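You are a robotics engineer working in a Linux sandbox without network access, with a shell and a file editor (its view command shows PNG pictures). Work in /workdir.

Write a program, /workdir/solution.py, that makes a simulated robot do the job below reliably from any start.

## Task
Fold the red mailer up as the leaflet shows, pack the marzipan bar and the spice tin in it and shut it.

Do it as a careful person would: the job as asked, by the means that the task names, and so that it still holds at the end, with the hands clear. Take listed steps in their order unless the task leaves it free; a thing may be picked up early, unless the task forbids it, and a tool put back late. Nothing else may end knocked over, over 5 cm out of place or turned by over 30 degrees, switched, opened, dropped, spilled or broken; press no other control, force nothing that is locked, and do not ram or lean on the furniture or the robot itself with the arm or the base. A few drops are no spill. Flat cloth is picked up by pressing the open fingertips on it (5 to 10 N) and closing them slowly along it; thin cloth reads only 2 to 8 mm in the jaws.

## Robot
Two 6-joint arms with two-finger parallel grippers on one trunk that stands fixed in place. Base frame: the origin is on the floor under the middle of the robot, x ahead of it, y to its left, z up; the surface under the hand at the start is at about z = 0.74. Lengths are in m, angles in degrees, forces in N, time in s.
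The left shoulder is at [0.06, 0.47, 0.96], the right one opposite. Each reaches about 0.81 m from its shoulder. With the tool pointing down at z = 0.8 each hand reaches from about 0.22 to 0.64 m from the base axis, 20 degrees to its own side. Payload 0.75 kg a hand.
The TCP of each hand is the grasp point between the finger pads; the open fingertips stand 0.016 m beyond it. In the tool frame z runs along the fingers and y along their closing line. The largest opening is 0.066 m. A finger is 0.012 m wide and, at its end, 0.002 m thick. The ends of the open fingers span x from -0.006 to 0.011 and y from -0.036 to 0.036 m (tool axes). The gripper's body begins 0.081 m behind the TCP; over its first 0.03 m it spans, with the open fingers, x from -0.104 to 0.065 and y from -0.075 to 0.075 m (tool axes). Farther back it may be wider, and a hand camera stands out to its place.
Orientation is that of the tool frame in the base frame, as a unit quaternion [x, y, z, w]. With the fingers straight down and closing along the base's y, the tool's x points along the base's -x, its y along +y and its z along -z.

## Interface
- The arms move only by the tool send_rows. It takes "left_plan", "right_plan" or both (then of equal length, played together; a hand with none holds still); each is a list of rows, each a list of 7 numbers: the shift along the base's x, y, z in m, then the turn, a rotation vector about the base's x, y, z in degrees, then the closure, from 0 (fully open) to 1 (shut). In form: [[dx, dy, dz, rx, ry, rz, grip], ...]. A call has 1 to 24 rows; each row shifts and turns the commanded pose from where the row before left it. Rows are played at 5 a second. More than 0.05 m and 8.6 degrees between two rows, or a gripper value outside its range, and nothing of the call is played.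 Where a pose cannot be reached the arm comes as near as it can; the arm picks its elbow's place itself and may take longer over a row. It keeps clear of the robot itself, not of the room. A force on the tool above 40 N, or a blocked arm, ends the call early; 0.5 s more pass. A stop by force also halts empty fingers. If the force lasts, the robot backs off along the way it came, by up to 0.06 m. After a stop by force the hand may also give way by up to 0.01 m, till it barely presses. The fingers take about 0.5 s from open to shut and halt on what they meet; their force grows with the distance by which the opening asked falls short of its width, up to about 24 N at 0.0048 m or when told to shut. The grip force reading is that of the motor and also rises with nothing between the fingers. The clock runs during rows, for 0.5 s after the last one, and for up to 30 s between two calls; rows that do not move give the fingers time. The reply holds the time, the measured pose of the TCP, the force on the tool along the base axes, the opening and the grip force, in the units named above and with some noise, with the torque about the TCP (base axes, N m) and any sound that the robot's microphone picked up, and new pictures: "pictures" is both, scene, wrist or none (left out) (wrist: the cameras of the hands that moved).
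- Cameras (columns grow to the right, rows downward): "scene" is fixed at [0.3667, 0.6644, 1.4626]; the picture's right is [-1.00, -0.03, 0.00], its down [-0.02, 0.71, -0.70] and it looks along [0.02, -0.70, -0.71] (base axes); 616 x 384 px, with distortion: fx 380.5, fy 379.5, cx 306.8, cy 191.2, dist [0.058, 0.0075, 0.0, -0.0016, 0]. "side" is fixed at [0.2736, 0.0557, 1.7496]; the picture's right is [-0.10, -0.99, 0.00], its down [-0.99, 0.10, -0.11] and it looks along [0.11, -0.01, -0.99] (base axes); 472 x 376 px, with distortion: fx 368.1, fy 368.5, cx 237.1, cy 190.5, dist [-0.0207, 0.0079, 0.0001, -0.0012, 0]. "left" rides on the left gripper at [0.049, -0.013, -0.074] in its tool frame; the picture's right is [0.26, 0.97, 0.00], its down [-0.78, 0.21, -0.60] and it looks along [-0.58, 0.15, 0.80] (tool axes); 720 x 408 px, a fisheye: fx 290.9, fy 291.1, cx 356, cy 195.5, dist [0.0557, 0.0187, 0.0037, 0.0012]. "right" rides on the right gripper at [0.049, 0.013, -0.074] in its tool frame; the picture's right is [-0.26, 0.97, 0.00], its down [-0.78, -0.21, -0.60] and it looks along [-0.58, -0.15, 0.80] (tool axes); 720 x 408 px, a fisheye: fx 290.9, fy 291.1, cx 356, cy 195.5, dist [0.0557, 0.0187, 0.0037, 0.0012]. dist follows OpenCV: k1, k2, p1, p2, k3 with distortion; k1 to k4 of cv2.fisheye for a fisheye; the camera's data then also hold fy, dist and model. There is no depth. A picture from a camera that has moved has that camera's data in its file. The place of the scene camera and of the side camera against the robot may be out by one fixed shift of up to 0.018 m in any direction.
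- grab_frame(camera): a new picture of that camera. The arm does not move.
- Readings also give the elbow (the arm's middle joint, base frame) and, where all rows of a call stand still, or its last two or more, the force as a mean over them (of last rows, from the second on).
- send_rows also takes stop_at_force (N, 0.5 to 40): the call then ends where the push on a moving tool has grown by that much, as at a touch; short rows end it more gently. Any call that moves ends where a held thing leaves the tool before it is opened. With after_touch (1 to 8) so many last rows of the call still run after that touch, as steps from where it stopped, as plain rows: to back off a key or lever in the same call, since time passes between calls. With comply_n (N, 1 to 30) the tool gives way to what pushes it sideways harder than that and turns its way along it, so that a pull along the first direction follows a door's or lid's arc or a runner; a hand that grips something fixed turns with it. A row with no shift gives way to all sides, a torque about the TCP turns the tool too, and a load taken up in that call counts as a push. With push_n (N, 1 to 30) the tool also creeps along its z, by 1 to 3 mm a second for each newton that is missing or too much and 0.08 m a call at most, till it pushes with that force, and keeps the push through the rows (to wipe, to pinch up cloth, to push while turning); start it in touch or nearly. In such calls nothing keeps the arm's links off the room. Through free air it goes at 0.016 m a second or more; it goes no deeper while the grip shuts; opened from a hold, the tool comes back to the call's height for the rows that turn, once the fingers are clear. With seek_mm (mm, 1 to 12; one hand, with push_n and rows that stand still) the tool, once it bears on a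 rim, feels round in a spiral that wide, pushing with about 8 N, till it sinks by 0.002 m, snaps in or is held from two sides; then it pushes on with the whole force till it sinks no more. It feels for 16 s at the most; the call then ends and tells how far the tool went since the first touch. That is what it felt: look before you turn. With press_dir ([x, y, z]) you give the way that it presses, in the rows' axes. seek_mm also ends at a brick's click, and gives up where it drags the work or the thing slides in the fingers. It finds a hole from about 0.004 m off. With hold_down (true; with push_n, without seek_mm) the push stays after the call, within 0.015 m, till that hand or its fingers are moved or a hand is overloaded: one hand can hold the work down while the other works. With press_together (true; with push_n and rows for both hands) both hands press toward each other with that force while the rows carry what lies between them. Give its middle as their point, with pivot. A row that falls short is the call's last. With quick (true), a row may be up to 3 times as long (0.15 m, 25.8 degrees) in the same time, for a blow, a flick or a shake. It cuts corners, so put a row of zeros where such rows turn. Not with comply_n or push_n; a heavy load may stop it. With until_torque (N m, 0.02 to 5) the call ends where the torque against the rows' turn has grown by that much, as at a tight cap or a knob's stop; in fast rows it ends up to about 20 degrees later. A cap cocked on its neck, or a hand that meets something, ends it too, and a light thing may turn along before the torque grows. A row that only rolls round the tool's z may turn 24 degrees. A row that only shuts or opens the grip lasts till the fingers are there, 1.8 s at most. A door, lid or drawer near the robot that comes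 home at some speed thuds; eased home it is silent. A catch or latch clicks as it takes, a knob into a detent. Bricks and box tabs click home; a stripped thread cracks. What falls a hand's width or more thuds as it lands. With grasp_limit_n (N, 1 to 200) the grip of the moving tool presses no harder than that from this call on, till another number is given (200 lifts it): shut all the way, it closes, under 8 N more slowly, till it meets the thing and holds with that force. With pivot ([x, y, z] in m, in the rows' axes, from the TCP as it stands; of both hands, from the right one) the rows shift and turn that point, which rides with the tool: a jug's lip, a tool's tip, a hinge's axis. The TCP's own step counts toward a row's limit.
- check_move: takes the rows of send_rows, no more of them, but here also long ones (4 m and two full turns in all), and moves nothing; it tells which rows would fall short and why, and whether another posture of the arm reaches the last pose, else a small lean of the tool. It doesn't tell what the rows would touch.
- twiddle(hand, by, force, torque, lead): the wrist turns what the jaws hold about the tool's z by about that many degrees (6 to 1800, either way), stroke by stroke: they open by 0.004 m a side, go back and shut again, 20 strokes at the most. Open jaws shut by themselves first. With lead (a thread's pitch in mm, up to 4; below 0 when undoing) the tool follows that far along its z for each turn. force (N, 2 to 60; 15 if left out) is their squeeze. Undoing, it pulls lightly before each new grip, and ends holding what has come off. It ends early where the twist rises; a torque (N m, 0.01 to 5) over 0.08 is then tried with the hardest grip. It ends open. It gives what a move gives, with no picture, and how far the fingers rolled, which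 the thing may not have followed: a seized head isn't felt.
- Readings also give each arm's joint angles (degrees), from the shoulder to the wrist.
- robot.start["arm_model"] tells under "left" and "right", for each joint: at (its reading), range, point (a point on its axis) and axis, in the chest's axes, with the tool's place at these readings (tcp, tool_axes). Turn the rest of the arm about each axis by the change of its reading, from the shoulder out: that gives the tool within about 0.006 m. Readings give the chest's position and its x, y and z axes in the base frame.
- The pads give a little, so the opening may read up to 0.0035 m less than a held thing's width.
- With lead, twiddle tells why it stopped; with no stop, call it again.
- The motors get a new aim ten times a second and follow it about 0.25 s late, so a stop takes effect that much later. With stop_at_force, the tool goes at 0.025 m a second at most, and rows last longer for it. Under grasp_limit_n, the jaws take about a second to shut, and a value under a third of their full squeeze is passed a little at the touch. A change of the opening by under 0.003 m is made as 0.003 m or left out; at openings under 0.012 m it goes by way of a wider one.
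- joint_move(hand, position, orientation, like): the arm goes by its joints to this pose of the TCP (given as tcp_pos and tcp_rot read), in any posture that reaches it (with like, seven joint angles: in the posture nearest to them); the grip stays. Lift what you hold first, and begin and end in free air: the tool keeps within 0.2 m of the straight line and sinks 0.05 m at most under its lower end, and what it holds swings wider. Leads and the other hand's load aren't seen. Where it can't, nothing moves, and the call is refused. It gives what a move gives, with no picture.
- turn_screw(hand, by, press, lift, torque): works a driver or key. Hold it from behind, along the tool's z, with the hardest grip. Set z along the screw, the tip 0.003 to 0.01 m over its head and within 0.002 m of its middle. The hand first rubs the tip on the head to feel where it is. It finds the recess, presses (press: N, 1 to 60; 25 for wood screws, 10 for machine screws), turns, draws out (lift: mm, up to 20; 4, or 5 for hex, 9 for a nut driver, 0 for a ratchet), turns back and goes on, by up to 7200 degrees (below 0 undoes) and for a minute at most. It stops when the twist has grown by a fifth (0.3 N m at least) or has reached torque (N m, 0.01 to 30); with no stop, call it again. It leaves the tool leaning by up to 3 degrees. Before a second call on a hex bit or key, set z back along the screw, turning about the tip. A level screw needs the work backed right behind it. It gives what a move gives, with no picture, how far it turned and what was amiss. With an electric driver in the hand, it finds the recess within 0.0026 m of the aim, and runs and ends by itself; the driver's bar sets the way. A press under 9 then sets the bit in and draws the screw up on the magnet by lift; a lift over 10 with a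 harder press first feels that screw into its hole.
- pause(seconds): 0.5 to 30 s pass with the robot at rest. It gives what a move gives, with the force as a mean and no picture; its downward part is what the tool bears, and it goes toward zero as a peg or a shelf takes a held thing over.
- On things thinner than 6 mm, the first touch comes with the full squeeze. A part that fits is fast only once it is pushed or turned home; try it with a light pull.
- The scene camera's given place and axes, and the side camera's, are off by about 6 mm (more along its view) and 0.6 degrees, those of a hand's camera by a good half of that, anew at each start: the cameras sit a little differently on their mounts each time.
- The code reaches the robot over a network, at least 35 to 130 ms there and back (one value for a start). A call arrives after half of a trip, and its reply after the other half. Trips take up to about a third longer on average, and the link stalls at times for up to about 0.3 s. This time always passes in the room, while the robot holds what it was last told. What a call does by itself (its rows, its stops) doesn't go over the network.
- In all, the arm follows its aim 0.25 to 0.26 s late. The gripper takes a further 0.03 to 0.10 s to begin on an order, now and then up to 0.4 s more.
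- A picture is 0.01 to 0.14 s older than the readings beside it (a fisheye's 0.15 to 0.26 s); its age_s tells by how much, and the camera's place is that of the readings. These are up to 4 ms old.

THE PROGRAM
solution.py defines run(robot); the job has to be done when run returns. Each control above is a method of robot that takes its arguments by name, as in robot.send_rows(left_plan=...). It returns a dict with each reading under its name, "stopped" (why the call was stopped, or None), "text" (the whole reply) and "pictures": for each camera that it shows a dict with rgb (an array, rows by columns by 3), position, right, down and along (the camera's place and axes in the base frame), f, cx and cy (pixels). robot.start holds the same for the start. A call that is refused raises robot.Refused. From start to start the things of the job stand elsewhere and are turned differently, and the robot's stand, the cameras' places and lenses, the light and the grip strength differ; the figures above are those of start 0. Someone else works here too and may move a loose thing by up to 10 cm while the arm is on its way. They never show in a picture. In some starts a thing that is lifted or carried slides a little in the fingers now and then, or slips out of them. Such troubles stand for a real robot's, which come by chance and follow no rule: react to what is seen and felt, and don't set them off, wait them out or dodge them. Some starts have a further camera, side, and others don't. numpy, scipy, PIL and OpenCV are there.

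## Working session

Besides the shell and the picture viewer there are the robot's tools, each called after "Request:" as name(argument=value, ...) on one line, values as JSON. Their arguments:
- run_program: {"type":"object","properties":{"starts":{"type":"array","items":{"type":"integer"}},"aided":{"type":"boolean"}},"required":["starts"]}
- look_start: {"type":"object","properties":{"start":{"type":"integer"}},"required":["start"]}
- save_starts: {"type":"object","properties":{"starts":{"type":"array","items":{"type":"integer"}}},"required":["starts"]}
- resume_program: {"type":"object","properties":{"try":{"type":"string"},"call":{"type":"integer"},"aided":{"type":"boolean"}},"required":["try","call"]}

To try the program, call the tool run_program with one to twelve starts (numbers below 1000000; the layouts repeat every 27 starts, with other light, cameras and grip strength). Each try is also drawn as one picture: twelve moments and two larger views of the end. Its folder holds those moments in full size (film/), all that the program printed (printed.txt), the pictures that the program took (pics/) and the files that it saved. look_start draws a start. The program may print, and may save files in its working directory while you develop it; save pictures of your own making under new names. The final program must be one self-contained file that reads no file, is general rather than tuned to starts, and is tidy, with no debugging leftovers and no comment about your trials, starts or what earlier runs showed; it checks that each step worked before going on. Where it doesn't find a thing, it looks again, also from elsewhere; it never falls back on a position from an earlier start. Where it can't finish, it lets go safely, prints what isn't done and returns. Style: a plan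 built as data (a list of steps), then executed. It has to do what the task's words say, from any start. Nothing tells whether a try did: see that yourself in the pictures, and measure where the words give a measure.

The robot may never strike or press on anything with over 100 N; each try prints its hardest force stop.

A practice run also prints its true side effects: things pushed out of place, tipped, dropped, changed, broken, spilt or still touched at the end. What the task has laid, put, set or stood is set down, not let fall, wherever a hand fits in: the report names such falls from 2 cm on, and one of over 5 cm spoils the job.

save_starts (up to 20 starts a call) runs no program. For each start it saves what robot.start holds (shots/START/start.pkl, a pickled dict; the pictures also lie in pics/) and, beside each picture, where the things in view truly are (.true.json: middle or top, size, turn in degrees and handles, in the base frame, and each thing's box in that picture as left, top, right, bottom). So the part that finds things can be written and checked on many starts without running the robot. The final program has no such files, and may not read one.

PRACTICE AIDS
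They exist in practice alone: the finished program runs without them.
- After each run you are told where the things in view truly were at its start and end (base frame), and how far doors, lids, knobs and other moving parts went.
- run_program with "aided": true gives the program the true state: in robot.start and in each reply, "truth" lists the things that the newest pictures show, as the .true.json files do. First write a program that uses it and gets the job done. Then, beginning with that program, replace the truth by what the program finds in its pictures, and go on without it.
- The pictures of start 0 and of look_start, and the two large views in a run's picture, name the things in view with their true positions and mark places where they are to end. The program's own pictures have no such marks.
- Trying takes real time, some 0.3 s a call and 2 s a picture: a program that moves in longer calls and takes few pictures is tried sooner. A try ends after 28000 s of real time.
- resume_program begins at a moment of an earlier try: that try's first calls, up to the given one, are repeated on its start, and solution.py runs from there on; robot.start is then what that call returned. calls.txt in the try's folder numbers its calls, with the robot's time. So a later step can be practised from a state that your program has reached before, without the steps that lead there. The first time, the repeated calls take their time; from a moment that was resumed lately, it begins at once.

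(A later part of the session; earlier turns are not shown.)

```bash
cd /workdir; cat src/g_fold.py
```

```text
# ---------------------------------------------------------------- folding

def open_wing(rig, holder_spot):
    """Lifts the flat left wing by a fingertip's friction on its edge till it stays open; gives the table's height."""
    hinge, width = shift([186, 87, 0]), 52.2

    def at(y, z, force=(0, 0, 0)):
        return rig.aim('left', hinge @ stance([0, y, z], -90, 76, below=33), FULL_OPENING, force)

    def arc(angle, radius, push):
        return at(radius * cos(angle), table + radius * sin(angle), -push * heading(90, -angle))

    def tip():
        return apply(inverse(rig.estimate.box @ hinge) @ rig.tool('left'), LOWER)

    views = approach(rig, {'left': at(width + 8, 50), 'right': above(rig.aim('right', holder_spot))})
    rig.estimate.update(views, (8, 5, 4, 3))
    hold(rig, 'right', rig.aim('right', holder_spot), 12)
    for gap in (3.5, 6.5, 5):
        rig.follow({'left': [at(width + gap + 0.5, 6)]}, pace=10)
        rig.settle(['left'])
        rig.follow({'left': [at(width + gap, 0.5), at(width + gap, 0.5, -3 * Z)]}, pace=3)
        table = tip()[2]
        rig.follow({'left': [at(width, table, (0, -6.5, -1.5))] * 2}, pace=1)
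        radius = tip()[1]
        rig.follow({'left': [arc(angle, radius, 6.5) for angle in np.linspace(0, 48, 8)]})
        out, up = tip()[1:] - [0, table]
        angle = np.arctan2(up, out) / RAD
        rig.follow({'left': [arc(angle * 0.7, radius, 3), arc(angle * 0.6, radius + 10, 0)]})
        if np.hypot(out, up) > width - 7:
            return table
        rig.follow({'left': [at(width + 12, 25)]}, pace=10)
    raise Trouble("the finger slips off the wing's edge")


def behind_back(rig, wall, reach, y, turn, rise):
    """The open left hand with its lower finger behind the back wall or the lid, so far from the floor."""
    up, out = heading(0, -wall), heading(0, 90 - wall)
    away = cos(rise) * (cos(turn) * Y + sin(turn) * out) + sin(rise) * up
    return rig.aim('left', tool_at(on('back', [56.5 + reach, y, 0], {'back': wall}), -away, -up, LOWER), FULL_OPENING)


def raise_back(rig):
    """Gets a finger under the left wing, and with it swings the lid and the back wall up."""
    def low(y, z):
        return rig.aim('left', stance([186, y, table + z], -90, 35, below=33), FULL_OPENING)

    angles, table, spot = rig.estimate.angles, 0.5, resting(-32, 44, -71, 46, -105)
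    if angles['back'] < 10 and angles['left wing'] < 18:
        table = open_wing(rig, resting(175, 45, -60, 55, -65))
        rig.follow({'left': [low(149, 12)]})
        shift_hold(rig, rig.aim('right', spot), 17, 25)
    else:
        approach(rig, {'left': low(170, 40), 'right': above(rig.aim('right', spot))})
        hold(rig, 'right', rig.aim('right', spot), 17)
    rig.follow({'left': [low(149, 8), low(143, 4)]})
    rig.settle(['left'])
    rig.drive({'left': [low(128, 3.5)]}, 4, pace=3)
    way = [behind_back(rig, *key) for key in (
        (3, 125, 112, -35, 0), (8, 110, 84, -32, 0), (20, 88, 80, -25, 5), (45, 80, 80, -10, 12), (70, 78, 80, 3, 18),
        (90, 72, 80, 14, 20), (109, 68, 80, 31, 22))]
    rig.drive({'left': way}, 10, pace=7)
    rig.drive({'left': way[-2:-4:-1]}, 10, pace=10)
    rig.follow({'left': [behind_back(rig, *key) for key in (
        (44, 80, 80, -8, 12), (44, 80, 160, -8, 12), (60, 120, 200, -10, 30))]}, pace=10)
    lift_off(rig, ['right'], 40)


def fold_back(rig):
    """Folds the back wall far over the floor, so that it springs back to about upright."""
    entry = min(44, rig.estimate.angles['back'] - 6)
    spot = rig.aim('right', resting(-38, -10, -5, 43, 75))
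    approach(rig, {'right': moved(spot, 40 * Z), 'left': behind_back(rig, 50, 100, 200, -5, 20)})
    hold(rig, 'right', spot, 17)
    rig.follow({'left': [behind_back(rig, entry, 74, 160, -6, 14), behind_back(rig, entry, 70, 80, -6, 14)]}, pace=10)
    way = [behind_back(rig, *key) for key in (
        (54, 68, 80, -6, 14), (70, 64, 80, 3, 18), (90, 62, 80, 18, 22), (105, 61, 80, 32, 22), (124, 58, 78, 48, 22),
        (135, 56, 76, 60, 20), (143, 55, 76, 66, 15))]
    rig.drive({'left': way[:5]}, 16, pace=7)
    rig.drive({'left': way[3::-1]}, 16, pace=12)
    shift_hold(rig, rig.aim('right', resting(-106, -20, -20, 43, 75)), 14, 12)
    rig.drive({'left': way[1:]}, 8, pace=8)
    overfold(rig, 'left', way[-1], [-4, 0, -9])
    rig.follow({'left': way[4:1:-1]}, pace=12)
    rig.follow({'left': [behind_back(rig, 64, 64, 80, 0, 18), behind_back(rig, 64, 90, 170, 0, 18)]}, pace=10)
    lift_off(rig, ['right'], 40)


def get_under(rig, hand, low, edge, depth, tilt):
    """The other hand tips the mailer back by its lid while a finger goes under a panel that lies flat.

    low(reach, height) is that finger's aim; the panel ends at the reach of its edge."""
    helper, angles = other(hand), rig.estimate.angles
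    give = max(0, angles['back'] - 71) if angles['right outer'] < 60 else 0

    def at_lid(turn, off=0):
        point = on('lid', [195, 25, CARD + off], angles)
        return rig.aim(helper, stance(apply(spin(Y * turn, 57 * X), point), -30, 52, -20))

    turn = tilt + give
    approach(rig, {helper: at_lid(0, 45), hand: low(edge + 20, 35)})
    rig.follow({helper: [at_lid(0, 8), at_lid(0), at_lid(turn / 2), at_lid(turn)],
                hand: [low(edge + 12, 10), low(edge + 8, 4.5)]}, pace=7)
    rig.settle([hand])
    rig.follow({hand: [low(edge - depth, 3.5)]}, pace=4)
    rig.follow({helper: [at_lid(turn / 2), at_lid(0), at_lid(0, 45)]}, pace=8)
    rig.estimate.expect('back', angles['back'] - give, 3)


def fold_front(rig):
    """Folds the front wall far over the floor with a finger behind it, so that it springs back to about upright."""
    def low(reach, z):
        return rig.aim('right', stance([-56.5 - reach, -18, z], -5, 54, 90, 33), FULL_OPENING)

    def at(wall, reach, dip=52):
        point = on('front', [-56.5 - reach, -18, 0], {'front': wall})
        return rig.aim('right', stance(point, -5, dip, 90, 22), 44)

    wall, spot = rig.estimate.angles['front'], rig.aim('left', resting(28, 77, -85, 42.5, 120))
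    if wall < 25:
        get_under(rig, 'right', low, 60, 17, 11)
        rig.swing({'left': above(spot, 90)})
        hold(rig, 'left', spot, 16)
    else:
        approach(rig, {'left': above(spot, 90), 'right': above(at(wall - 20, 75), 50)})
        hold(rig, 'left', spot, 16)
        rig.follow({'right': [at(wall - 20, 75), at(wall - 20, 50)]})
    way = [at(*key) for key in ((20, 47), (45, 48), (70, 51), (95, 52), (120, 52, 54), (140, 52, 56), (144, 52, 58))
           if key[0] > wall]
    rig.drive({'right': way}, 8, pace=7)
    overfold(rig, 'right', way[-1], [5, 0, -10])
    rig.follow({'right': [at(140, 52, 56), at(120, 52, 54), at(95, 52)]}, pace=12)
    rig.follow({'right': [at(64, 52), moved(at(64, 52), [-20, 0, 50])]}, pace=10)
    release(rig, by=70)


def fold_ear(rig, hand, wall):
    """Folds an ear far in with the shut fingers, so that it springs back to about square."""
    ear, way, angles = f'left {wall} ear', 1 if wall == 'back' else -1, rig.estimate.angles

    def at(angle, turn, lean=0, dip=42, out=38, up=22, off=1.5):
        point = on(ear, [way * (56.5 + up), 95 + out, -off], {wall: angles[wall] + lean, ear: angle})
        return rig.aim(hand, stance(point, -90 + way * turn, dip, 90))

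    angle = min(0, angles[f'{hand} {wall} ear'])
    start = at(angle, angle - 6, out=36, off=32) if wall == 'back' else at(angle, angle, out=36, off=24)
    rig.swing({hand: above(start, 60)})
    rig.follow({hand: [start]}, pace=12)
    keys = ((25, -2 - 2 * way, 4), (55, 0, 4), (90, 4, 0), (120, 8, -3), (140, 11, -6), (156, 15, -9), (156, 15, -9))
    rig.drive({hand: [at(*key) for key in keys]}, 8, pace=7)
    rig.call('pause', seconds=6)
    free = at(76, 0, dip=44, up=24)
    rig.follow({hand: [at(*keys[3]), free, beside(rig, hand, free, [0, 30, 40])]}, pace=10)
    rig.estimate.expect(f'{hand} {wall} ear', 96, 5)


def fold_ears(rig, hand):
    spot = rig.aim(other(hand), resting(14, 30, -48, 71, -143))
    approach(rig, {other(hand): above(spot, 90), hand: rig.aim(hand, stance([0, 190, 90], -90, 45, 90))})
    hold(rig, other(hand), spot, 13)
    for wall in ('back', 'front'):
        if rig.estimate.angles[f'{hand} {wall} ear'] < 85:
            fold_ear(rig, hand, wall)
    release(rig)


def under_side(rig, hand, outer, knee, reach, x, dip=43):
    """The shut fingers under a side's inner wall, so far from its crease."""
    return rig.aim(hand, stance(on('left inner', [x, 168 + reach, -1.5], rolled('left', outer, knee)), -90, dip))


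def lift_side(rig, hand):
    """Gets a finger under a flat side and bends it up, so that it stays raised."""
    def low(y, z):
        return rig.aim(hand, stance([-25, y, z], -90, 43))

    get_under(rig, hand, low, 228, 8, 17)
    spot = rig.aim(other(hand), resting(-9, -82, -78, 60, 187))
    rig.swing({other(hand): above(spot, 90)})
    hold(rig, other(hand), spot, 14)
    rig.drive({hand: [under_side(rig, hand, *key) for key in (
        (3, 10, 48, -25), (12, 25, 45, -25), (24, 45, 42, -15), (48, 55, 42, -10))]}, 8, pace=7)
    free = under_side(rig, hand, 12, 16, 46, -15)
    rig.follow({hand: [under_side(rig, hand, 28, 30, 44, -12), free, beside(rig, hand, free, [0, 35, 5]),
                       beside(rig, hand, free, [0, 55, 60])]}, pace=10)
    release(rig, 5, 100)


def bend_knee(rig, hand):
    """Bends a side between its outer and its inner wall, while the other hand keeps the outer wall down."""
    angles, spot = rig.estimate.angles, rig.aim(other(hand), resting(-9, -110, -78, 60, 187))
    slope = sum(angles[f'{hand} {part}'] for part in ('outer', 'top', 'inner'))
    start = under_side(rig, hand, 8, min(slope - 22, 22), 48, -15)
    approach(rig, {other(hand): above(spot, 100), hand: beside(rig, hand, start, [0, 50, 40])})
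    rig.follow({hand: [beside(rig, hand, start, [0, 30, 0]), start]}, pace=8)
    rig.follow({other(hand): [above(spot, 15)]}, pace=10)
    rig.settle([other(hand)])
    hold(rig, other(hand), spot, 15)
    way = [under_side(rig, hand, *key) for key in (
        (12, 45, 45, -15), (16, 62, 45, -10), (19, 80, 45, -5), (19, 100, 45, 0, 45), (17, 120, 45, 0, 48))]
    rig.drive({hand: way + way[-1:]}, 8, pace=6)
    rig.call('pause', seconds=4)
    free = under_side(rig, hand, 8, 40, 45, 0, 45)
    rig.follow({hand: [way[3], way[2], free, beside(rig, hand, free, [0, 10, 25])]}, pace=10)
    release(rig, 5, 100)


MIDDLE = resting(9, 30, -42, 65, -135)


def stand_walls(rig):
    """Pushes the back and the front wall upright, so that the ears' top edges lie level for the side to roll over."""
    def at_wing(wall):
        point = on('left wing', [190, 112, -1.5], {'back': wall, 'left wing': angles['right wing']})
        return rig.aim('right', stance(point, -105, 25))

    def at_front(wall):
        return rig.aim('right', stance(on('front', [-108, 55, -1.5], {'front': wall}), -50, 70, -46))

    angles, spot = rig.estimate.angles, rig.aim('left', MIDDLE)
    approach(rig, {'left': above(spot, 90), 'right': rig.aim('right', stance([0, 230, 130], -90, 45))})
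    hold(rig, 'left', spot, 14)
    rig.swing({'right': above(at_wing(60), 50)})
    rig.follow({'right': [*map(at_wing, (60, 75, 85, 91, 80)), above(at_wing(75))]}, pace=8)
    rig.estimate.expect('back', 88, 3)
    rig.swing({'right': rig.aim('right', stance([-40, 170, 130], -60, 55, -70))})
    rig.swing({'right': above(at_front(52), 50)})
    rig.follow({'right': [*map(at_front, (52, 75, 85, 95, 75)), above(at_front(70), 60)]})
    release(rig)


def roll_side(rig, hand):
    """Rolls a side up and over the ears between the two fingers of one hand, and locks it."""
    def straddle(outer, knee, up, reach, off=0):
        angles = rolled('left', outer, knee)
        low, high = on('left outer', [-8, 98.3 + up, -off], angles), on('left inner', [-8, 168 + reach, -0.5], angles)
        low[2] = max(low[2], 3)
        across, middle = unit(low - high), (low + high) / 2
        dip = np.arctan2(across[1], -across[2]) / RAD
        pose = spin(-across * np.interp(dip, (42, 72), (0, 23)), middle) @ stance(middle, -90, dip)
        return rig.aim(hand, pose, min(FULL_OPENING, np.linalg.norm(low - high)))

    spot, start = rig.aim(other(hand), MIDDLE), beside(rig, hand, straddle(26, 110, 60, 43, 16), [0, 72, 0])
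    approach(rig, {other(hand): above(spot, 90), hand: above(start)})
    hold(rig, other(hand), spot, 14)
    rig.follow({hand: [start]}, pace=10)
    rig.settle([hand])
    for key in ((26, 110, 60, 43, 16), (38, 106, 54, 42, 2), (60, 88, 55, 43), (80, 72, 55, 44), (89, 68, 55, 44),
                (90, 95, 50, 45), (90, 120, 35, 45), (90, 145, 24, 45), (90, 165, 19, 45)):
        rig.drive({hand: [straddle(*key)]}, 8, pace=6)
    lift_off(rig, [other(hand)], 10)
    rig.follow({other(hand): [beside(rig, other(hand), above(spot, 90), 30 * Y)]}, pace=15)
    lock_side(rig, hand, straddle(90, 180, 18, 45))


def lock_side(rig, hand, pinch):
    """Pinches a rolled side together and pushes it down till its tabs click into the floor."""
    def at(opening, lean=0, inward=0, push=0):
        turn = spin(rig.estimate.box[:3, 0] * lean * (1 if hand == 'left' else -1), apply(pinch.pose, TIP))
        return moved(beside(rig, hand, Aim(turn @ pinch.pose, opening), [0, -inward, -3]), force=-push * Z)

    clicks = rig.clicks
    for _ in range(3):
        rig.follow({hand: [at(22, 8, 5)] * 2}, pace=3)
        rig.follow({hand: [at(0, 8)] * 3}, grasp_limit_n=200)
        rig.follow({hand: [at(0)] * 2}, pace=3)
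        if rig.width[hand] > 12:
            continue
        rig.follow({hand: [at(7)] * 2})
        for push in (6, 11, 16):
            if rig.clicks == clicks:
                rig.follow({hand: [at(7, push=push)] * 3})
        rig.follow({hand: [at(7)] * 2})
        if rig.clicks > clicks:
            break
    rig.grip(hand, 30)
    rig.follow({hand: [above(at(30), 110)]}, pace=12)
    rig.trail = {hand: [] for hand in HANDS}
    if rig.clicks == clicks:
        raise Trouble("the side's tabs have not clicked home")


def fold_wing(rig, hand):
    """Folds a wing of the lid far in with the shut fingers, so that it springs back to about square."""
    def at(wing, lid, azimuth, off=1.5):
        point = on('left wing', [183.7, 127, -off], {'back': back, 'lid': lid, 'left wing': wing})
        return rig.aim(hand, stance(point, azimuth, 14, 90))

    back, spot = rig.estimate.angles['back'], rig.aim(other(hand), resting(-30, -98, -80, 43, 66, RIM - 0.5))
    start = at(0, -3, -108, 22)
    approach(rig, {other(hand): moved(spot, 60 * Z), hand: moved(above(start), 30 * Z)})
    hold(rig, other(hand), spot, 13)
    rig.follow({hand: [above(start, 50), start]}, pace=12)
    way = [at(*key) for key in ((5, 2, -108), (25, 10, -104), (55, 10, -98), (90, 3, -90), (120, -4, -80),
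                                (140, -7, -74), (156, -7, -70), (156, -7, -70))]
    for aim in way:
        rig.drive({hand: [aim]}, 7, pace=7)
    rig.call('pause', seconds=6)
    rig.follow({hand: [way[4], way[3], at(72, 0, -90), above(at(72, 0, -90), 60)]}, pace=10)
    lift_off(rig, [other(hand)], 50)


WALL_TOP = resting(-25, 95, -90, 40, -90, RIM)


def fold_tuck(rig):
    """Pinches the tuck flap and bends it square, so that it springs back to about half of that."""
    def at(tuck, opening, out=0, lid=0):
        flap = fold_up({'back': angles['back'], 'lid': lid, 'tuck': tuck})['tuck']
        return rig.aim('right', flap @ tool_at([256, 57, CARD / 2], -heading(21, 0), -X) @ shift(-out * Z), opening)

    angles, spot = rig.estimate.angles, rig.aim('left', WALL_TOP)
    approach(rig, {'left': moved(spot, 50 * Z), 'right': at(angles['tuck'], 60, 55, angles['lid'])})
    hold(rig, 'left', spot, 12)
    rig.follow({'right': [at(angles['tuck'], 60, 0, angles['lid'])]}, pace=10)
    rig.settle(['right'])
    rig.grip('right', 0, grasp_limit_n=200)
    rig.follow({'right': [at(tuck, 0) for tuck in (15, 30, 45, 60, 75, 92) if tuck > angles['tuck']]}, pace=5)
    rig.call('pause', seconds=3)
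    rig.follow({'right': [at(70, 0), at(48, 0)]})
    rig.grip('right', 50)
    rig.follow({'right': [at(48, 50, 70)]}, pace=10)
    lift_off(rig, ['left'], 50)


def shut_lid(rig):
    """With one finger on the lid and one on the tuck flap, leads the flap in behind the front wall and presses home."""
    def at(lid, tuck, turn=0, opening=None, off=0):
        state = {'back': angles['back'], 'lid': lid, 'tuck': tuck}
        top, front = on('lid', [202.7, 45, 0], state), on('tuck', [266, 45, 0], state)
        across, lean = apply(spin(Y * turn), unit(top - front)), np.interp(lid, (0, 55), (62, 56))
        into = np.cross(across, Y) * -np.sign(across[0])
        opening = opening or np.linalg.norm(top - front)
        pose = tool_at(top - across * opening / 2 - into * (off + 5 * sin(lean)), into * cos(lean) - Y * sin(lean),
                       -Y * cos(lean) - into * sin(lean))
        return rig.aim('right', pose, min(FULL_OPENING, opening))

    angles, spot = rig.estimate.angles, rig.aim('left', WALL_TOP)
    lid, tuck = angles['lid'], angles['tuck']
    approach(rig, {'left': moved(spot, 50 * Z), 'right': above(at(lid, tuck, 0, FULL_OPENING, 8), 75)})
    hold(rig, 'left', spot, 12)
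    rig.follow({'right': [at(lid, tuck, 0, FULL_OPENING, 6)]}, pace=10)
    rig.settle(['right'])
    for key in ((lid + 8, tuck + 2), (25, 55), (38, 70), (47, 90), (52, 108), (56, 114), (62, 114), (67, 110)):
        if key[0] > lid:
            rig.drive({'right': [at(*key)]}, 8, pace=5)
    for key in ((71, 105, 14), (80, 98, 26), (90, 90, 36)):
        rig.drive({'right': [at(*key, FULL_OPENING)]}, 10, pace=4)
    shut = rig.aimed('right')
    rig.follow({'right': [moved(shut, force=-8 * Z)] * 2})
    rig.call('pause', seconds=8)
    rig.follow({'right': [shut, moved(shut, 60 * Z)]}, pace=8)
    lift_off(rig, ['left'], 60)
```

```bash
cd /workdir; cat src/h_pack.py src/i_plan.py dev/dbg.py
```

```text
# ---------------------------------------------------------------- packing

def grasp_of(lean):
    """The tool's pose in an item's axes, leaning so far along its length."""
    return spin(-Y * lean, 5 * Z) @ tool_at(5 * Z, -Z, X)


def strain(rig, hand, poses):
    """By how much a hand, at these poses, is short of room around it and in its joints."""
    q = np.array([rig.estimate.joints(hand, pose) for pose in poses])
    panels, others = solids(rig.estimate.placed()), hand_balls(rig.tool(other(hand)), FULL_OPENING)
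    room = np.array([room_around(hand_balls(pose, FULL_OPENING), others, panels)[1:] for pose in poses])
    short = np.c_[15 - room, abs(q[:, [3, 5]]) - 155, q[:, 4] - 112, 28 - q[:, 2]].clip(0).max(0)
    turns = abs(np.diff(q[:, 5]))
    return short.sum() + turns.sum() / 60 + 100 * (turns.max() > 120)


def locate(rig, item):
    """The x, y and yaw of an item, looked for from one place after another."""
    views = []
    for x, y in ((360, 330), (360, 450), (340, 210), (480, 330), (330, 90)):
        rig.swing({item.hand: aim_in(np.eye(4), item.hand, tool_at([x, y, 1000], -Z, Y), FULL_OPENING)})
        views = views[-1:] + [rig.look(item.hand)]
        place = find_item(rig.estimate, views, item)
        if place is not None:
            return place
    raise Trouble(f'the {item.name} is not to be seen')


def holds(rig, item):
    return abs(rig.width[item.hand] - item.size[1]) < 5


def take_up(rig, item, place, leans, way):
    """Homes in on an item and grips it in the way that suits its poses on the way; gives the grasp and those poses."""
    hand = item.hand

    def at(height):
        return Aim(standing(*place, height) @ grasp, FULL_OPENING)

    def cost(choice):
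        return strain(rig, hand, [pose @ grasp_of(choice[1]) for pose in way(choice[0])]) + abs(choice[1]) / 8

    for _ in range(5):
        place, lean = min(((place + turn * Z, lean) for turn in range(-360, 361, 180) for lean in leans), key=cost)
        grasp = grasp_of(lean)
        rig.swing({hand: at(75)})
        for height, lower in ((75, 26), (26, 0)):
            seen = find_item(rig.estimate, [rig.look(hand)], item)
            if seen is None:
                raise Trouble(f'the {item.name} is not where it was')
            seen[2] += 180 * round((place[2] - seen[2]) / 180)
            if np.linalg.norm(seen - place) > 14:
                rig.follow({hand: [at(75)]}, pace=12)
                place = seen
                break
            place = seen
            rig.follow({hand: [at(height), at(lower)]}, pace=9)
            rig.settle([hand] if lower else [])
        else:
            rig.grip(hand, 0, grasp_limit_n=item.squeeze)
            if holds(rig, item):
                return grasp, way(place)
            raise Trouble(f'the fingers have not found the {item.name}')
    raise Trouble(f'the {item.name} does not keep still')


def carry(rig, item, grasp, poses, pace):
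    """Takes a held item through these poses; a hand that loses it is to leave straight upward."""
    hand = item.hand
    try:
        rig.follow({hand: [Aim(pose @ grasp, 0) for pose in poses]}, pace=pace)
        if not holds(rig, item):
            raise Trouble(f'the {item.name} has slipped out')
    except Trouble:
        if not holds(rig, item):
            rig.trail[hand] = []
            rig.follow({hand: [above(Aim(rig.tool(hand), 0), 50)]}, pace=10)
            rig.trail[hand] = []
        raise


def set_down(rig, item, grasp, pose, opening):
    """Lowers a held item to this pose, allowing for any slide in the fingers, and lets go."""
    hand = item.hand
    rig.settle([hand])
    slid = apply(find_held(rig.estimate, rig.look(hand), item, grasp), TIP) - apply(grasp, TIP)
    grasp = shift(slid) @ grasp
    carry(rig, item, grasp, [shift(8 * Z) @ pose, pose], 4)
    rig.follow({hand: [moved(rig.aimed(hand), force=-1.5 * Z)]})
    rig.grip(hand, opening, grasp_limit_n=200)
    rig.follow({hand: [above(rig.aimed(hand), 90)]}, pace=12)
    rig.trail[hand] = []


def park(rig, item):
    """Sets an item aside, clear of where the hands will work."""
    goal = np.array([300, 375 * item.side, 90 * item.side])

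    def way(place):
        return [standing(*place)] + [standing(*between, 14) for between in np.linspace(place, goal, 6)]

    grasp, poses = take_up(rig, item, locate(rig, item), (0, 15, -15, 28, -28), way)
    carry(rig, item, grasp, poses[1:], 10)
    set_down(rig, item, grasp, standing(*goal), FULL_OPENING)
    place = find_item(rig.estimate, [rig.look(item.hand)], item)
    if place is None or np.hypot(*(place - goal)[:2]) > 40:
        raise Trouble(f'the {item.name} has not been set aside')


def pack(rig, item):
    """Lays an item in the middle of the mailer; the hand leans away from the lid."""
    box, turn = rig.estimate.box, rig.estimate.place[2]

    def in_box(rise, x=0, y=0):
        height = item.height + rise + item.size[1] / 2 * sin(item.tilt)
        return box @ shift([item.x + x, y, height]) @ spin(-Y * item.tilt, 5 * Z) @ spin(Z * item.yaw)

    def way(place):
        near = [*apply(box, [-25, 170 * item.side, 0])[:2], turn + item.yaw]
        return ([standing(*place)] + [standing(*between, 105) for between in np.linspace(place, near, 5)]
                + [in_box(100 - item.height, -25, 130 * item.side), in_box(100 - item.height, -8)])

    rig.swing({other(item.hand): rig.aim(other(item.hand), stance([-60, 260, 150], -90, 60), FULL_OPENING)})
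    grasp, poses = take_up(rig, item, locate(rig, item), [item.lean], way)
    carry(rig, item, grasp, poses[1:] + [in_box(18)], 12)
    set_down(rig, item, grasp, in_box(0), min(FULL_OPENING, item.size[1] + 12))
    rig.grip(item.hand, FULL_OPENING)
    place = find_item(rig.estimate, [rig.look(item.hand)], item, item.height)
    if place is None or (abs(apply(inverse(box) @ standing(*place), item.corners)[:, :2]) > [58, 82]).any():
        raise Trouble(f'the {item.name} does not lie in the mailer')


# ---------------------------------------------------------------- the plan

class Step:
    """What is done, where the mailer has to stand for it, and how its creases are to stand afterwards.

    folds gives a crease's least, likely and greatest angle; stirs names creases that may move along."""

    def __init__(self, name, action, *arguments, place=None, folds=None, stirs=(), lookouts=(LOW,)):
        self.name, self.action, self.arguments, self.place, self.lookouts = name, action, arguments, place, lookouts
        self.folds = folds or {}
        self.creases = [crease for crease in (*self.folds, *stirs) if not crease.endswith(('top', 'inner'))]

    def amiss(self, angles):
        return [f'the {crease} stands at {angles[crease]:.0f} degrees'
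                for crease, (least, _, most) in self.folds.items() if not least <= angles[crease] <= most]


NEAR, FAR, MIDWAY, CENTRAL, LAST = (345, 0, 6), (478, 0, 17), (421, 0, 0), (413, 0, 0), (404, 0, -2)
TRIES = 5


def ears_of(hand):
    return [f'{hand} back ear', f'{hand} front ear']


def side_steps(hand):
    def folds(*ranges):
        return dict(zip((f'{hand} outer', f'{hand} top', f'{hand} inner'), ranges))

    walls = ['back', 'front', *ears_of(hand)]
    steps = [Step(f'lift the {hand} side', lift_side, hand, place=CENTRAL, stirs=walls,
                  folds=folds((-9, 14, 60), (8, 24, 130), (-20, 4, 60))),
             Step(f'bend the {hand} side at its top', bend_knee, hand, place=CENTRAL, stirs=walls,
                  folds=folds((-9, 10, 60), (30, 63, 130), (-20, 2, 60))),
             Step(f'roll the {hand} side in and lock it', roll_side, hand, place=CENTRAL,
                  folds={**folds((82, 90, 98), (50, 82, 120), (60, 98, 130)),
                         **dict.fromkeys(walls, (60, 89, 120))})]
    if hand == 'right':
        steps.insert(2, Step('stand both walls upright', stand_walls, place=CENTRAL,
                             folds={'back': (82, 88, 99), 'front': (79, 85, 99)}))
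    return steps


PLAN = [
    Step('find the blank', calibrate),
    Step('set the spice tin aside', park, TIN),
    Step('set the marzipan bar aside', park, BAR),
    Step('raise the back wall', raise_back, place=NEAR, stirs=['lid'],
         folds={'back': (43, 51, 100), 'left wing': (-9, 14, 70)}),
    Step('fold the back wall up', fold_back, place=FAR, stirs=['lid', 'left back ear', 'right back ear'],
         folds={'back': (79, 87, 110)}),
    Step('fold the front wall up', fold_front, place=FAR, stirs=['back', 'left front ear', 'right front ear'],
         folds={'front': (77, 84, 110)}),
    *(Step(f'fold the {hand} ears in', fold_ears, hand, place=MIDWAY, stirs=['back', 'front'],
           folds=dict.fromkeys(ears_of(hand), (80, 97, 130))) for hand in ('right', 'left')),
    *side_steps('right'),
    *side_steps('left'),
    Step('pack the spice tin', pack, TIN, stirs=['back']),
    Step('pack the marzipan bar', pack, BAR, stirs=['back']),
    *(Step(f'fold the {hand} wing in', fold_wing, hand, place=LAST, stirs=['lid'], lookouts=(LOW, HIGH),
           folds={f'{hand} wing': (84, 94, 125)}) for hand in HANDS),
    Step('bend the tuck flap', fold_tuck, place=LAST, stirs=['lid'], lookouts=(LOW, HIGH),
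         folds={'tuck': (35, 49, 100)}),
    Step('shut the lid', shut_lid, place=LAST, lookouts=(LOW, HIGH),
         folds={'lid': (85, 91, 100), 'tuck': (70, 88, 110)}),
]


def attempt(rig, step):
    """Tries a step once and looks at what has come of it; gives what is still amiss."""
    amiss, before = [], deepcopy(rig.estimate)
    try:
        if step.place:
            bring(rig, np.array(step.place))
            before = deepcopy(rig.estimate)
        step.action(rig, *step.arguments)
    except Trouble as trouble:
        amiss.append(str(trouble))
        withdraw(rig)
    if step.creases or amiss and step.action is not calibrate:
        after = deepcopy(rig.estimate)
        for crease, (_, likely, _) in step.folds.items():
            after.expect(crease, likely, 5)
        guesses = [before, after] if amiss else [after, before]
        rig.estimate = guesses[0]
        try:
            survey(rig, step.creases, guesses, step.lookouts)
        except Trouble as trouble:
            amiss.append(str(trouble))
            withdraw(rig)
    return amiss or step.amiss(rig.estimate.angles)


def carry_out(rig, plan):
    """Does the steps in their order; gives those that are not done."""
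    for index, step in enumerate(plan):
        for _ in range(TRIES):
            amiss = attempt(rig, step)
            if not amiss:
                break
            print(f'{step.name}: {"; ".join(amiss)}')
        else:
            return plan[index:]
    return []


def run(robot):
    rig = Rig(robot)
    with suppress(Trouble):
        for hand in HANDS:
            rig.renew(hand)
    left_over = carry_out(rig, PLAN)
    if left_over:
        print('Not done:', ', '.join(step.name for step in left_over))
    else:
        print('The mailer is folded, packed and shut.')

# ======================= development only
import pickle, builtins, base64, zlib, time
np.set_printoptions(precision=1, suppress=True, linewidth=200, formatter={'float': lambda v: '%.1f' % v, 'int': str})
_log = open('log.txt','w')
def log(*a): builtins.print(*a, file=_log, flush=True)
SHORT = {'front wall':'F','back wall':'B','lid':'lid','tuck flap':'tuck'}
for _a in ('left','right'):
    for _b,_c in (('front ear','fe'),('back ear','be'),('outer wall','o'),('wall top','t'),('inner wall','i'),('lid wing','w')): SHORT[_a+' '+_b]=_a[0].upper()+_c
LONG = {v: k.replace('front wall','front').replace('back wall','back').replace(' flap','').replace('outer wall','outer').replace('inner wall','inner').replace('wall top','top').replace('lid wing','wing') for k, v in SHORT.items()}
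def things(r):
    T = r.get('truth') or []
    return T['things'] if isinstance(T, dict) else T
def ang(r): return {SHORT[t['name'][11:]]:t['now'] for t in things(r) if 'now' in t}
def tr(r, keys=None):
    m = [t for t in things(r) if t['name']=='red mailer']; a = ang(r)
    m = '(%.0f,%.0f,%.0f y%.0f t%s)' % (*np.array(m[0]['centre'])*1000, m[0]['yaw']+90, m[0]['tilt']) if m else ''
    return m+' '+' '.join('%s=%.1f' % (k, a[k]) for k in (keys or sorted(a)) if k in a and (keys or abs(a[k])>0.5))
class Spy:
    def __init__(s, robot): s.r = robot; s.start = robot.start; s.Refused = robot.Refused; s.n = 0; s.rig = None; s.f = open('hist.pkl','wb'); s.step = ''; s.last = robot.start; s.known = {}
    def __getattr__(s, k):
        def f(**a):
            try: r = getattr(s.r, k)(**a)
            except s.Refused as e: log('   REFUSED', k, str(e)[:300]); raise
            s.n += 1; fr = sys._getframe(1); where = []
            while fr and fr.f_code.co_name != 'attempt': where.append('%s:%d' % (fr.f_code.co_name, fr.f_lineno)); fr = fr.f_back
            for l in r.get('text','').split('\n'):
                if not l.startswith(('left_','right_','time_s','chest','left joints','right joints')) and k != 'grab_frame' and l: log('   TEXT', s.n, l[:200])
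            if r.get('truth'): s.last = r
            s.known.update({t['name']: t for t in things(r)})
            if s.rig and 'left_tcp_pos' in r:
                g = s.rig; B = inverse(g.estimate.box)
                tips = {h: (apply(B@g.estimate.tool(h, backward(h, read_pose(r, h))), TIP), apply(B@g.aimed(h).pose, TIP)) for h in HANDS}
                pickle.dump((s.n, k, s.step, where[::-1], tips, g.estimate.place, {h: (g.sent[h], g.goal[h], g.force[h], g.load[h], g.bias[h]) for h in HANDS}, {k: v for k, v in r.items() if k not in ('pictures','text')}), s.f); s.f.flush()
            return r
        return f
import sys
def keep(rig, index):
    d = {k: v for k, v in vars(rig).items() if k not in ('robot','reply','estimate')}
    pickle.dump((d, vars(rig.estimate), rig.robot.n, index, rig.reply['time_s'], rig.reply['left_tcp_pos'][0]), open('state_%04d.pkl' % rig.robot.n,'wb'))
def off_truth(rig, keys=()):
    E = rig.estimate; r = rig.robot.last; m = [t for t in things(r) if t['name']=='red mailer']; A = {LONG[k]: v for k, v in ang(r).items()}; B = {v: k for k, v in LONG.items()}
    s = 'place %s' % E.place
    if m: s += ' err %s t%s' % (E.place-[m[0]['centre'][0]*1000, m[0]['centre'][1]*1000, m[0]['yaw']+90], m[0]['tilt'])
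    return s+' '+' '.join('%s=%.0f/%s' % (B[k], v, '%.0f' % A[k] if k in A else '?') for k, v in E.angles.items() if k in keys or k.replace('top','outer').replace('inner','outer') in keys or abs(v-A.get(k, v)) > 7)
_look = Rig.look
def look(rig, hand):
    v = _look(rig, hand); v.n = rig.robot.n; return v
Rig.look = look
def dump(rig, tag, views, *rest):
    pickle.dump(([(v.hand, v.n, {k: x for k, x in v.picture.items() if k != 'rgb'}, v.q, v.opening) for v in views], [vars(x) if isinstance(x, Estimate) else x for x in rest], rig.robot.last.get('truth')), open('%s_%04d.pkl' % (tag, rig.robot.n),'wb'))
RIG = [None]
_attempt, _survey, _fitted, _press_down, _approach, _find_item, _find_held, _renew, _calibrated = attempt, survey, fitted, press_down, approach, find_item, find_held, Rig.renew, calibrated
def attempt(rig, step):
    index = PLAN.index(step); rig.robot.step = step.name
    if index >= STOP: raise SystemExit
    keep(rig, index); log('STEP', index, step.name, 'call', rig.robot.n, 't', rig.reply['time_s'])
    amiss = _attempt(rig, step)
    if amiss: log('  AMISS', amiss)
    return amiss
def survey(rig, creases, guesses, lookouts=(LOW,)):
    _survey(rig, creases, guesses, lookouts); log('  survey', rig.robot.n, off_truth(rig, creases))
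def fitted(estimate, views, creases, starts):
    found = _fitted(estimate, views, creases, starts); ok = fits(found, views)
    dump(RIG[0], 'fit' if ok else 'nofit', views, estimate, found, creases, starts)
    b, g = found.agreement(views)
    if not ok or g > 0.08*b: log('    fit', ok, b, g, found.place)
    return found
def calibrated(estimate, views):
    for i, v in enumerate(views): v.n = RIG[0].robot.n-10+3*(i//2)+i % 2
    found = _calibrated(estimate, views); dump(RIG[0], 'cal', views, estimate, found); old = RIG[0].estimate; RIG[0].estimate = found
    log('  cal', [tuple(map(int, found.agreement([v]))) for v in views], off_truth(RIG[0])); RIG[0].estimate = old; return found
def press_down(rig, spots, force):
    try: _press_down(rig, spots, force)
    finally:
        if any(abs(rig.miss(h)).max() > 4 for h in spots): log('    pressed', rig.robot.n, *[(h[0], rig.miss(h)) for h in spots])
def approach(rig, aims):
    rig.swing(aims); views = [rig.look(hand) for hand in aims]; b, g = rig.estimate.agreement(views, 12); dump(rig, 'app', views, rig.estimate)
    if g > 10: log('    approach', rig.robot.n, b, g)
    if g > max(25, b): raise Trouble('the mailer is not where it was')
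    return views
def find_item(estimate, views, item, height=0.0):
    p = _find_item(estimate, views, item, height); rig = RIG[0]; t = rig.robot.known.get(item.name); dump(rig, 'item', views, estimate, item.name, height); d = ''
    if t and p is not None: d = p-[t['centre'][0]*1000, t['centre'][1]*1000, t['yaw']]; d[2] = (d[2]+90) % 180-90
    log('    item', rig.robot.n, item.name[:5], p, 'err', d, '' if not t or t['tilt'] < 3 else 'tilt %s' % t['tilt']); return p
def find_held(estimate, view, item, grasp):
    g = _find_held(estimate, view, item, grasp); rig = RIG[0]; t = rig.robot.known.get(item.name); dump(rig, 'held', [view], estimate, item.name, grasp); d = ''
    if t: d = apply(estimate.tool(view.hand, view.q)@inverse(g), [0,0,9])-np.array(t['centre'])*1000
    log('    held', rig.robot.n, 'w %.1f' % rig.width[item.hand], apply(g, TIP), rotation_vector(g@inverse(grasp)), 'err', d, t and t['tilt']); return g
def renew(rig, hand):
    before = rig.q[hand]-rig.goal[hand]; _renew(rig, hand); log('    renew', rig.robot.n, hand, before, '->', rig.q[hand]-rig.goal[hand])
Rig.renew = renew
_run = run; STOP = 99; STATES = {}
def run(robot):
    spy = Spy(robot)
    if robot.start['time_s'] < 1:
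        global Rig
        class Rig(Rig):
            def __init__(s, r): super().__init__(r); spy.rig = RIG[0] = s
        with suppress(SystemExit): _run(spy)
    else:
        t, p = robot.start['time_s'], robot.start['left_tcp_pos'][0]
        d, e, spy.n, index = pickle.loads(zlib.decompress(base64.b64decode(STATES[min(STATES, key=lambda k: abs(k[0]-t)+abs(k[1]-p)*100)])))[:4]
        rig = spy.rig = RIG[0] = Rig.__new__(Rig); vars(rig).update(d); rig.robot = spy; rig.take(robot.start); rig.estimate = Estimate(e['mounts']); vars(rig.estimate).update(e)
        with suppress(SystemExit): log('LEFT OVER', [s.name for s in carry_out(rig, PLAN[START if 'START' in globals() else index:])])
    log('END', spy.n, RIG[0].reply['time_s'], tr(spy.last))
```

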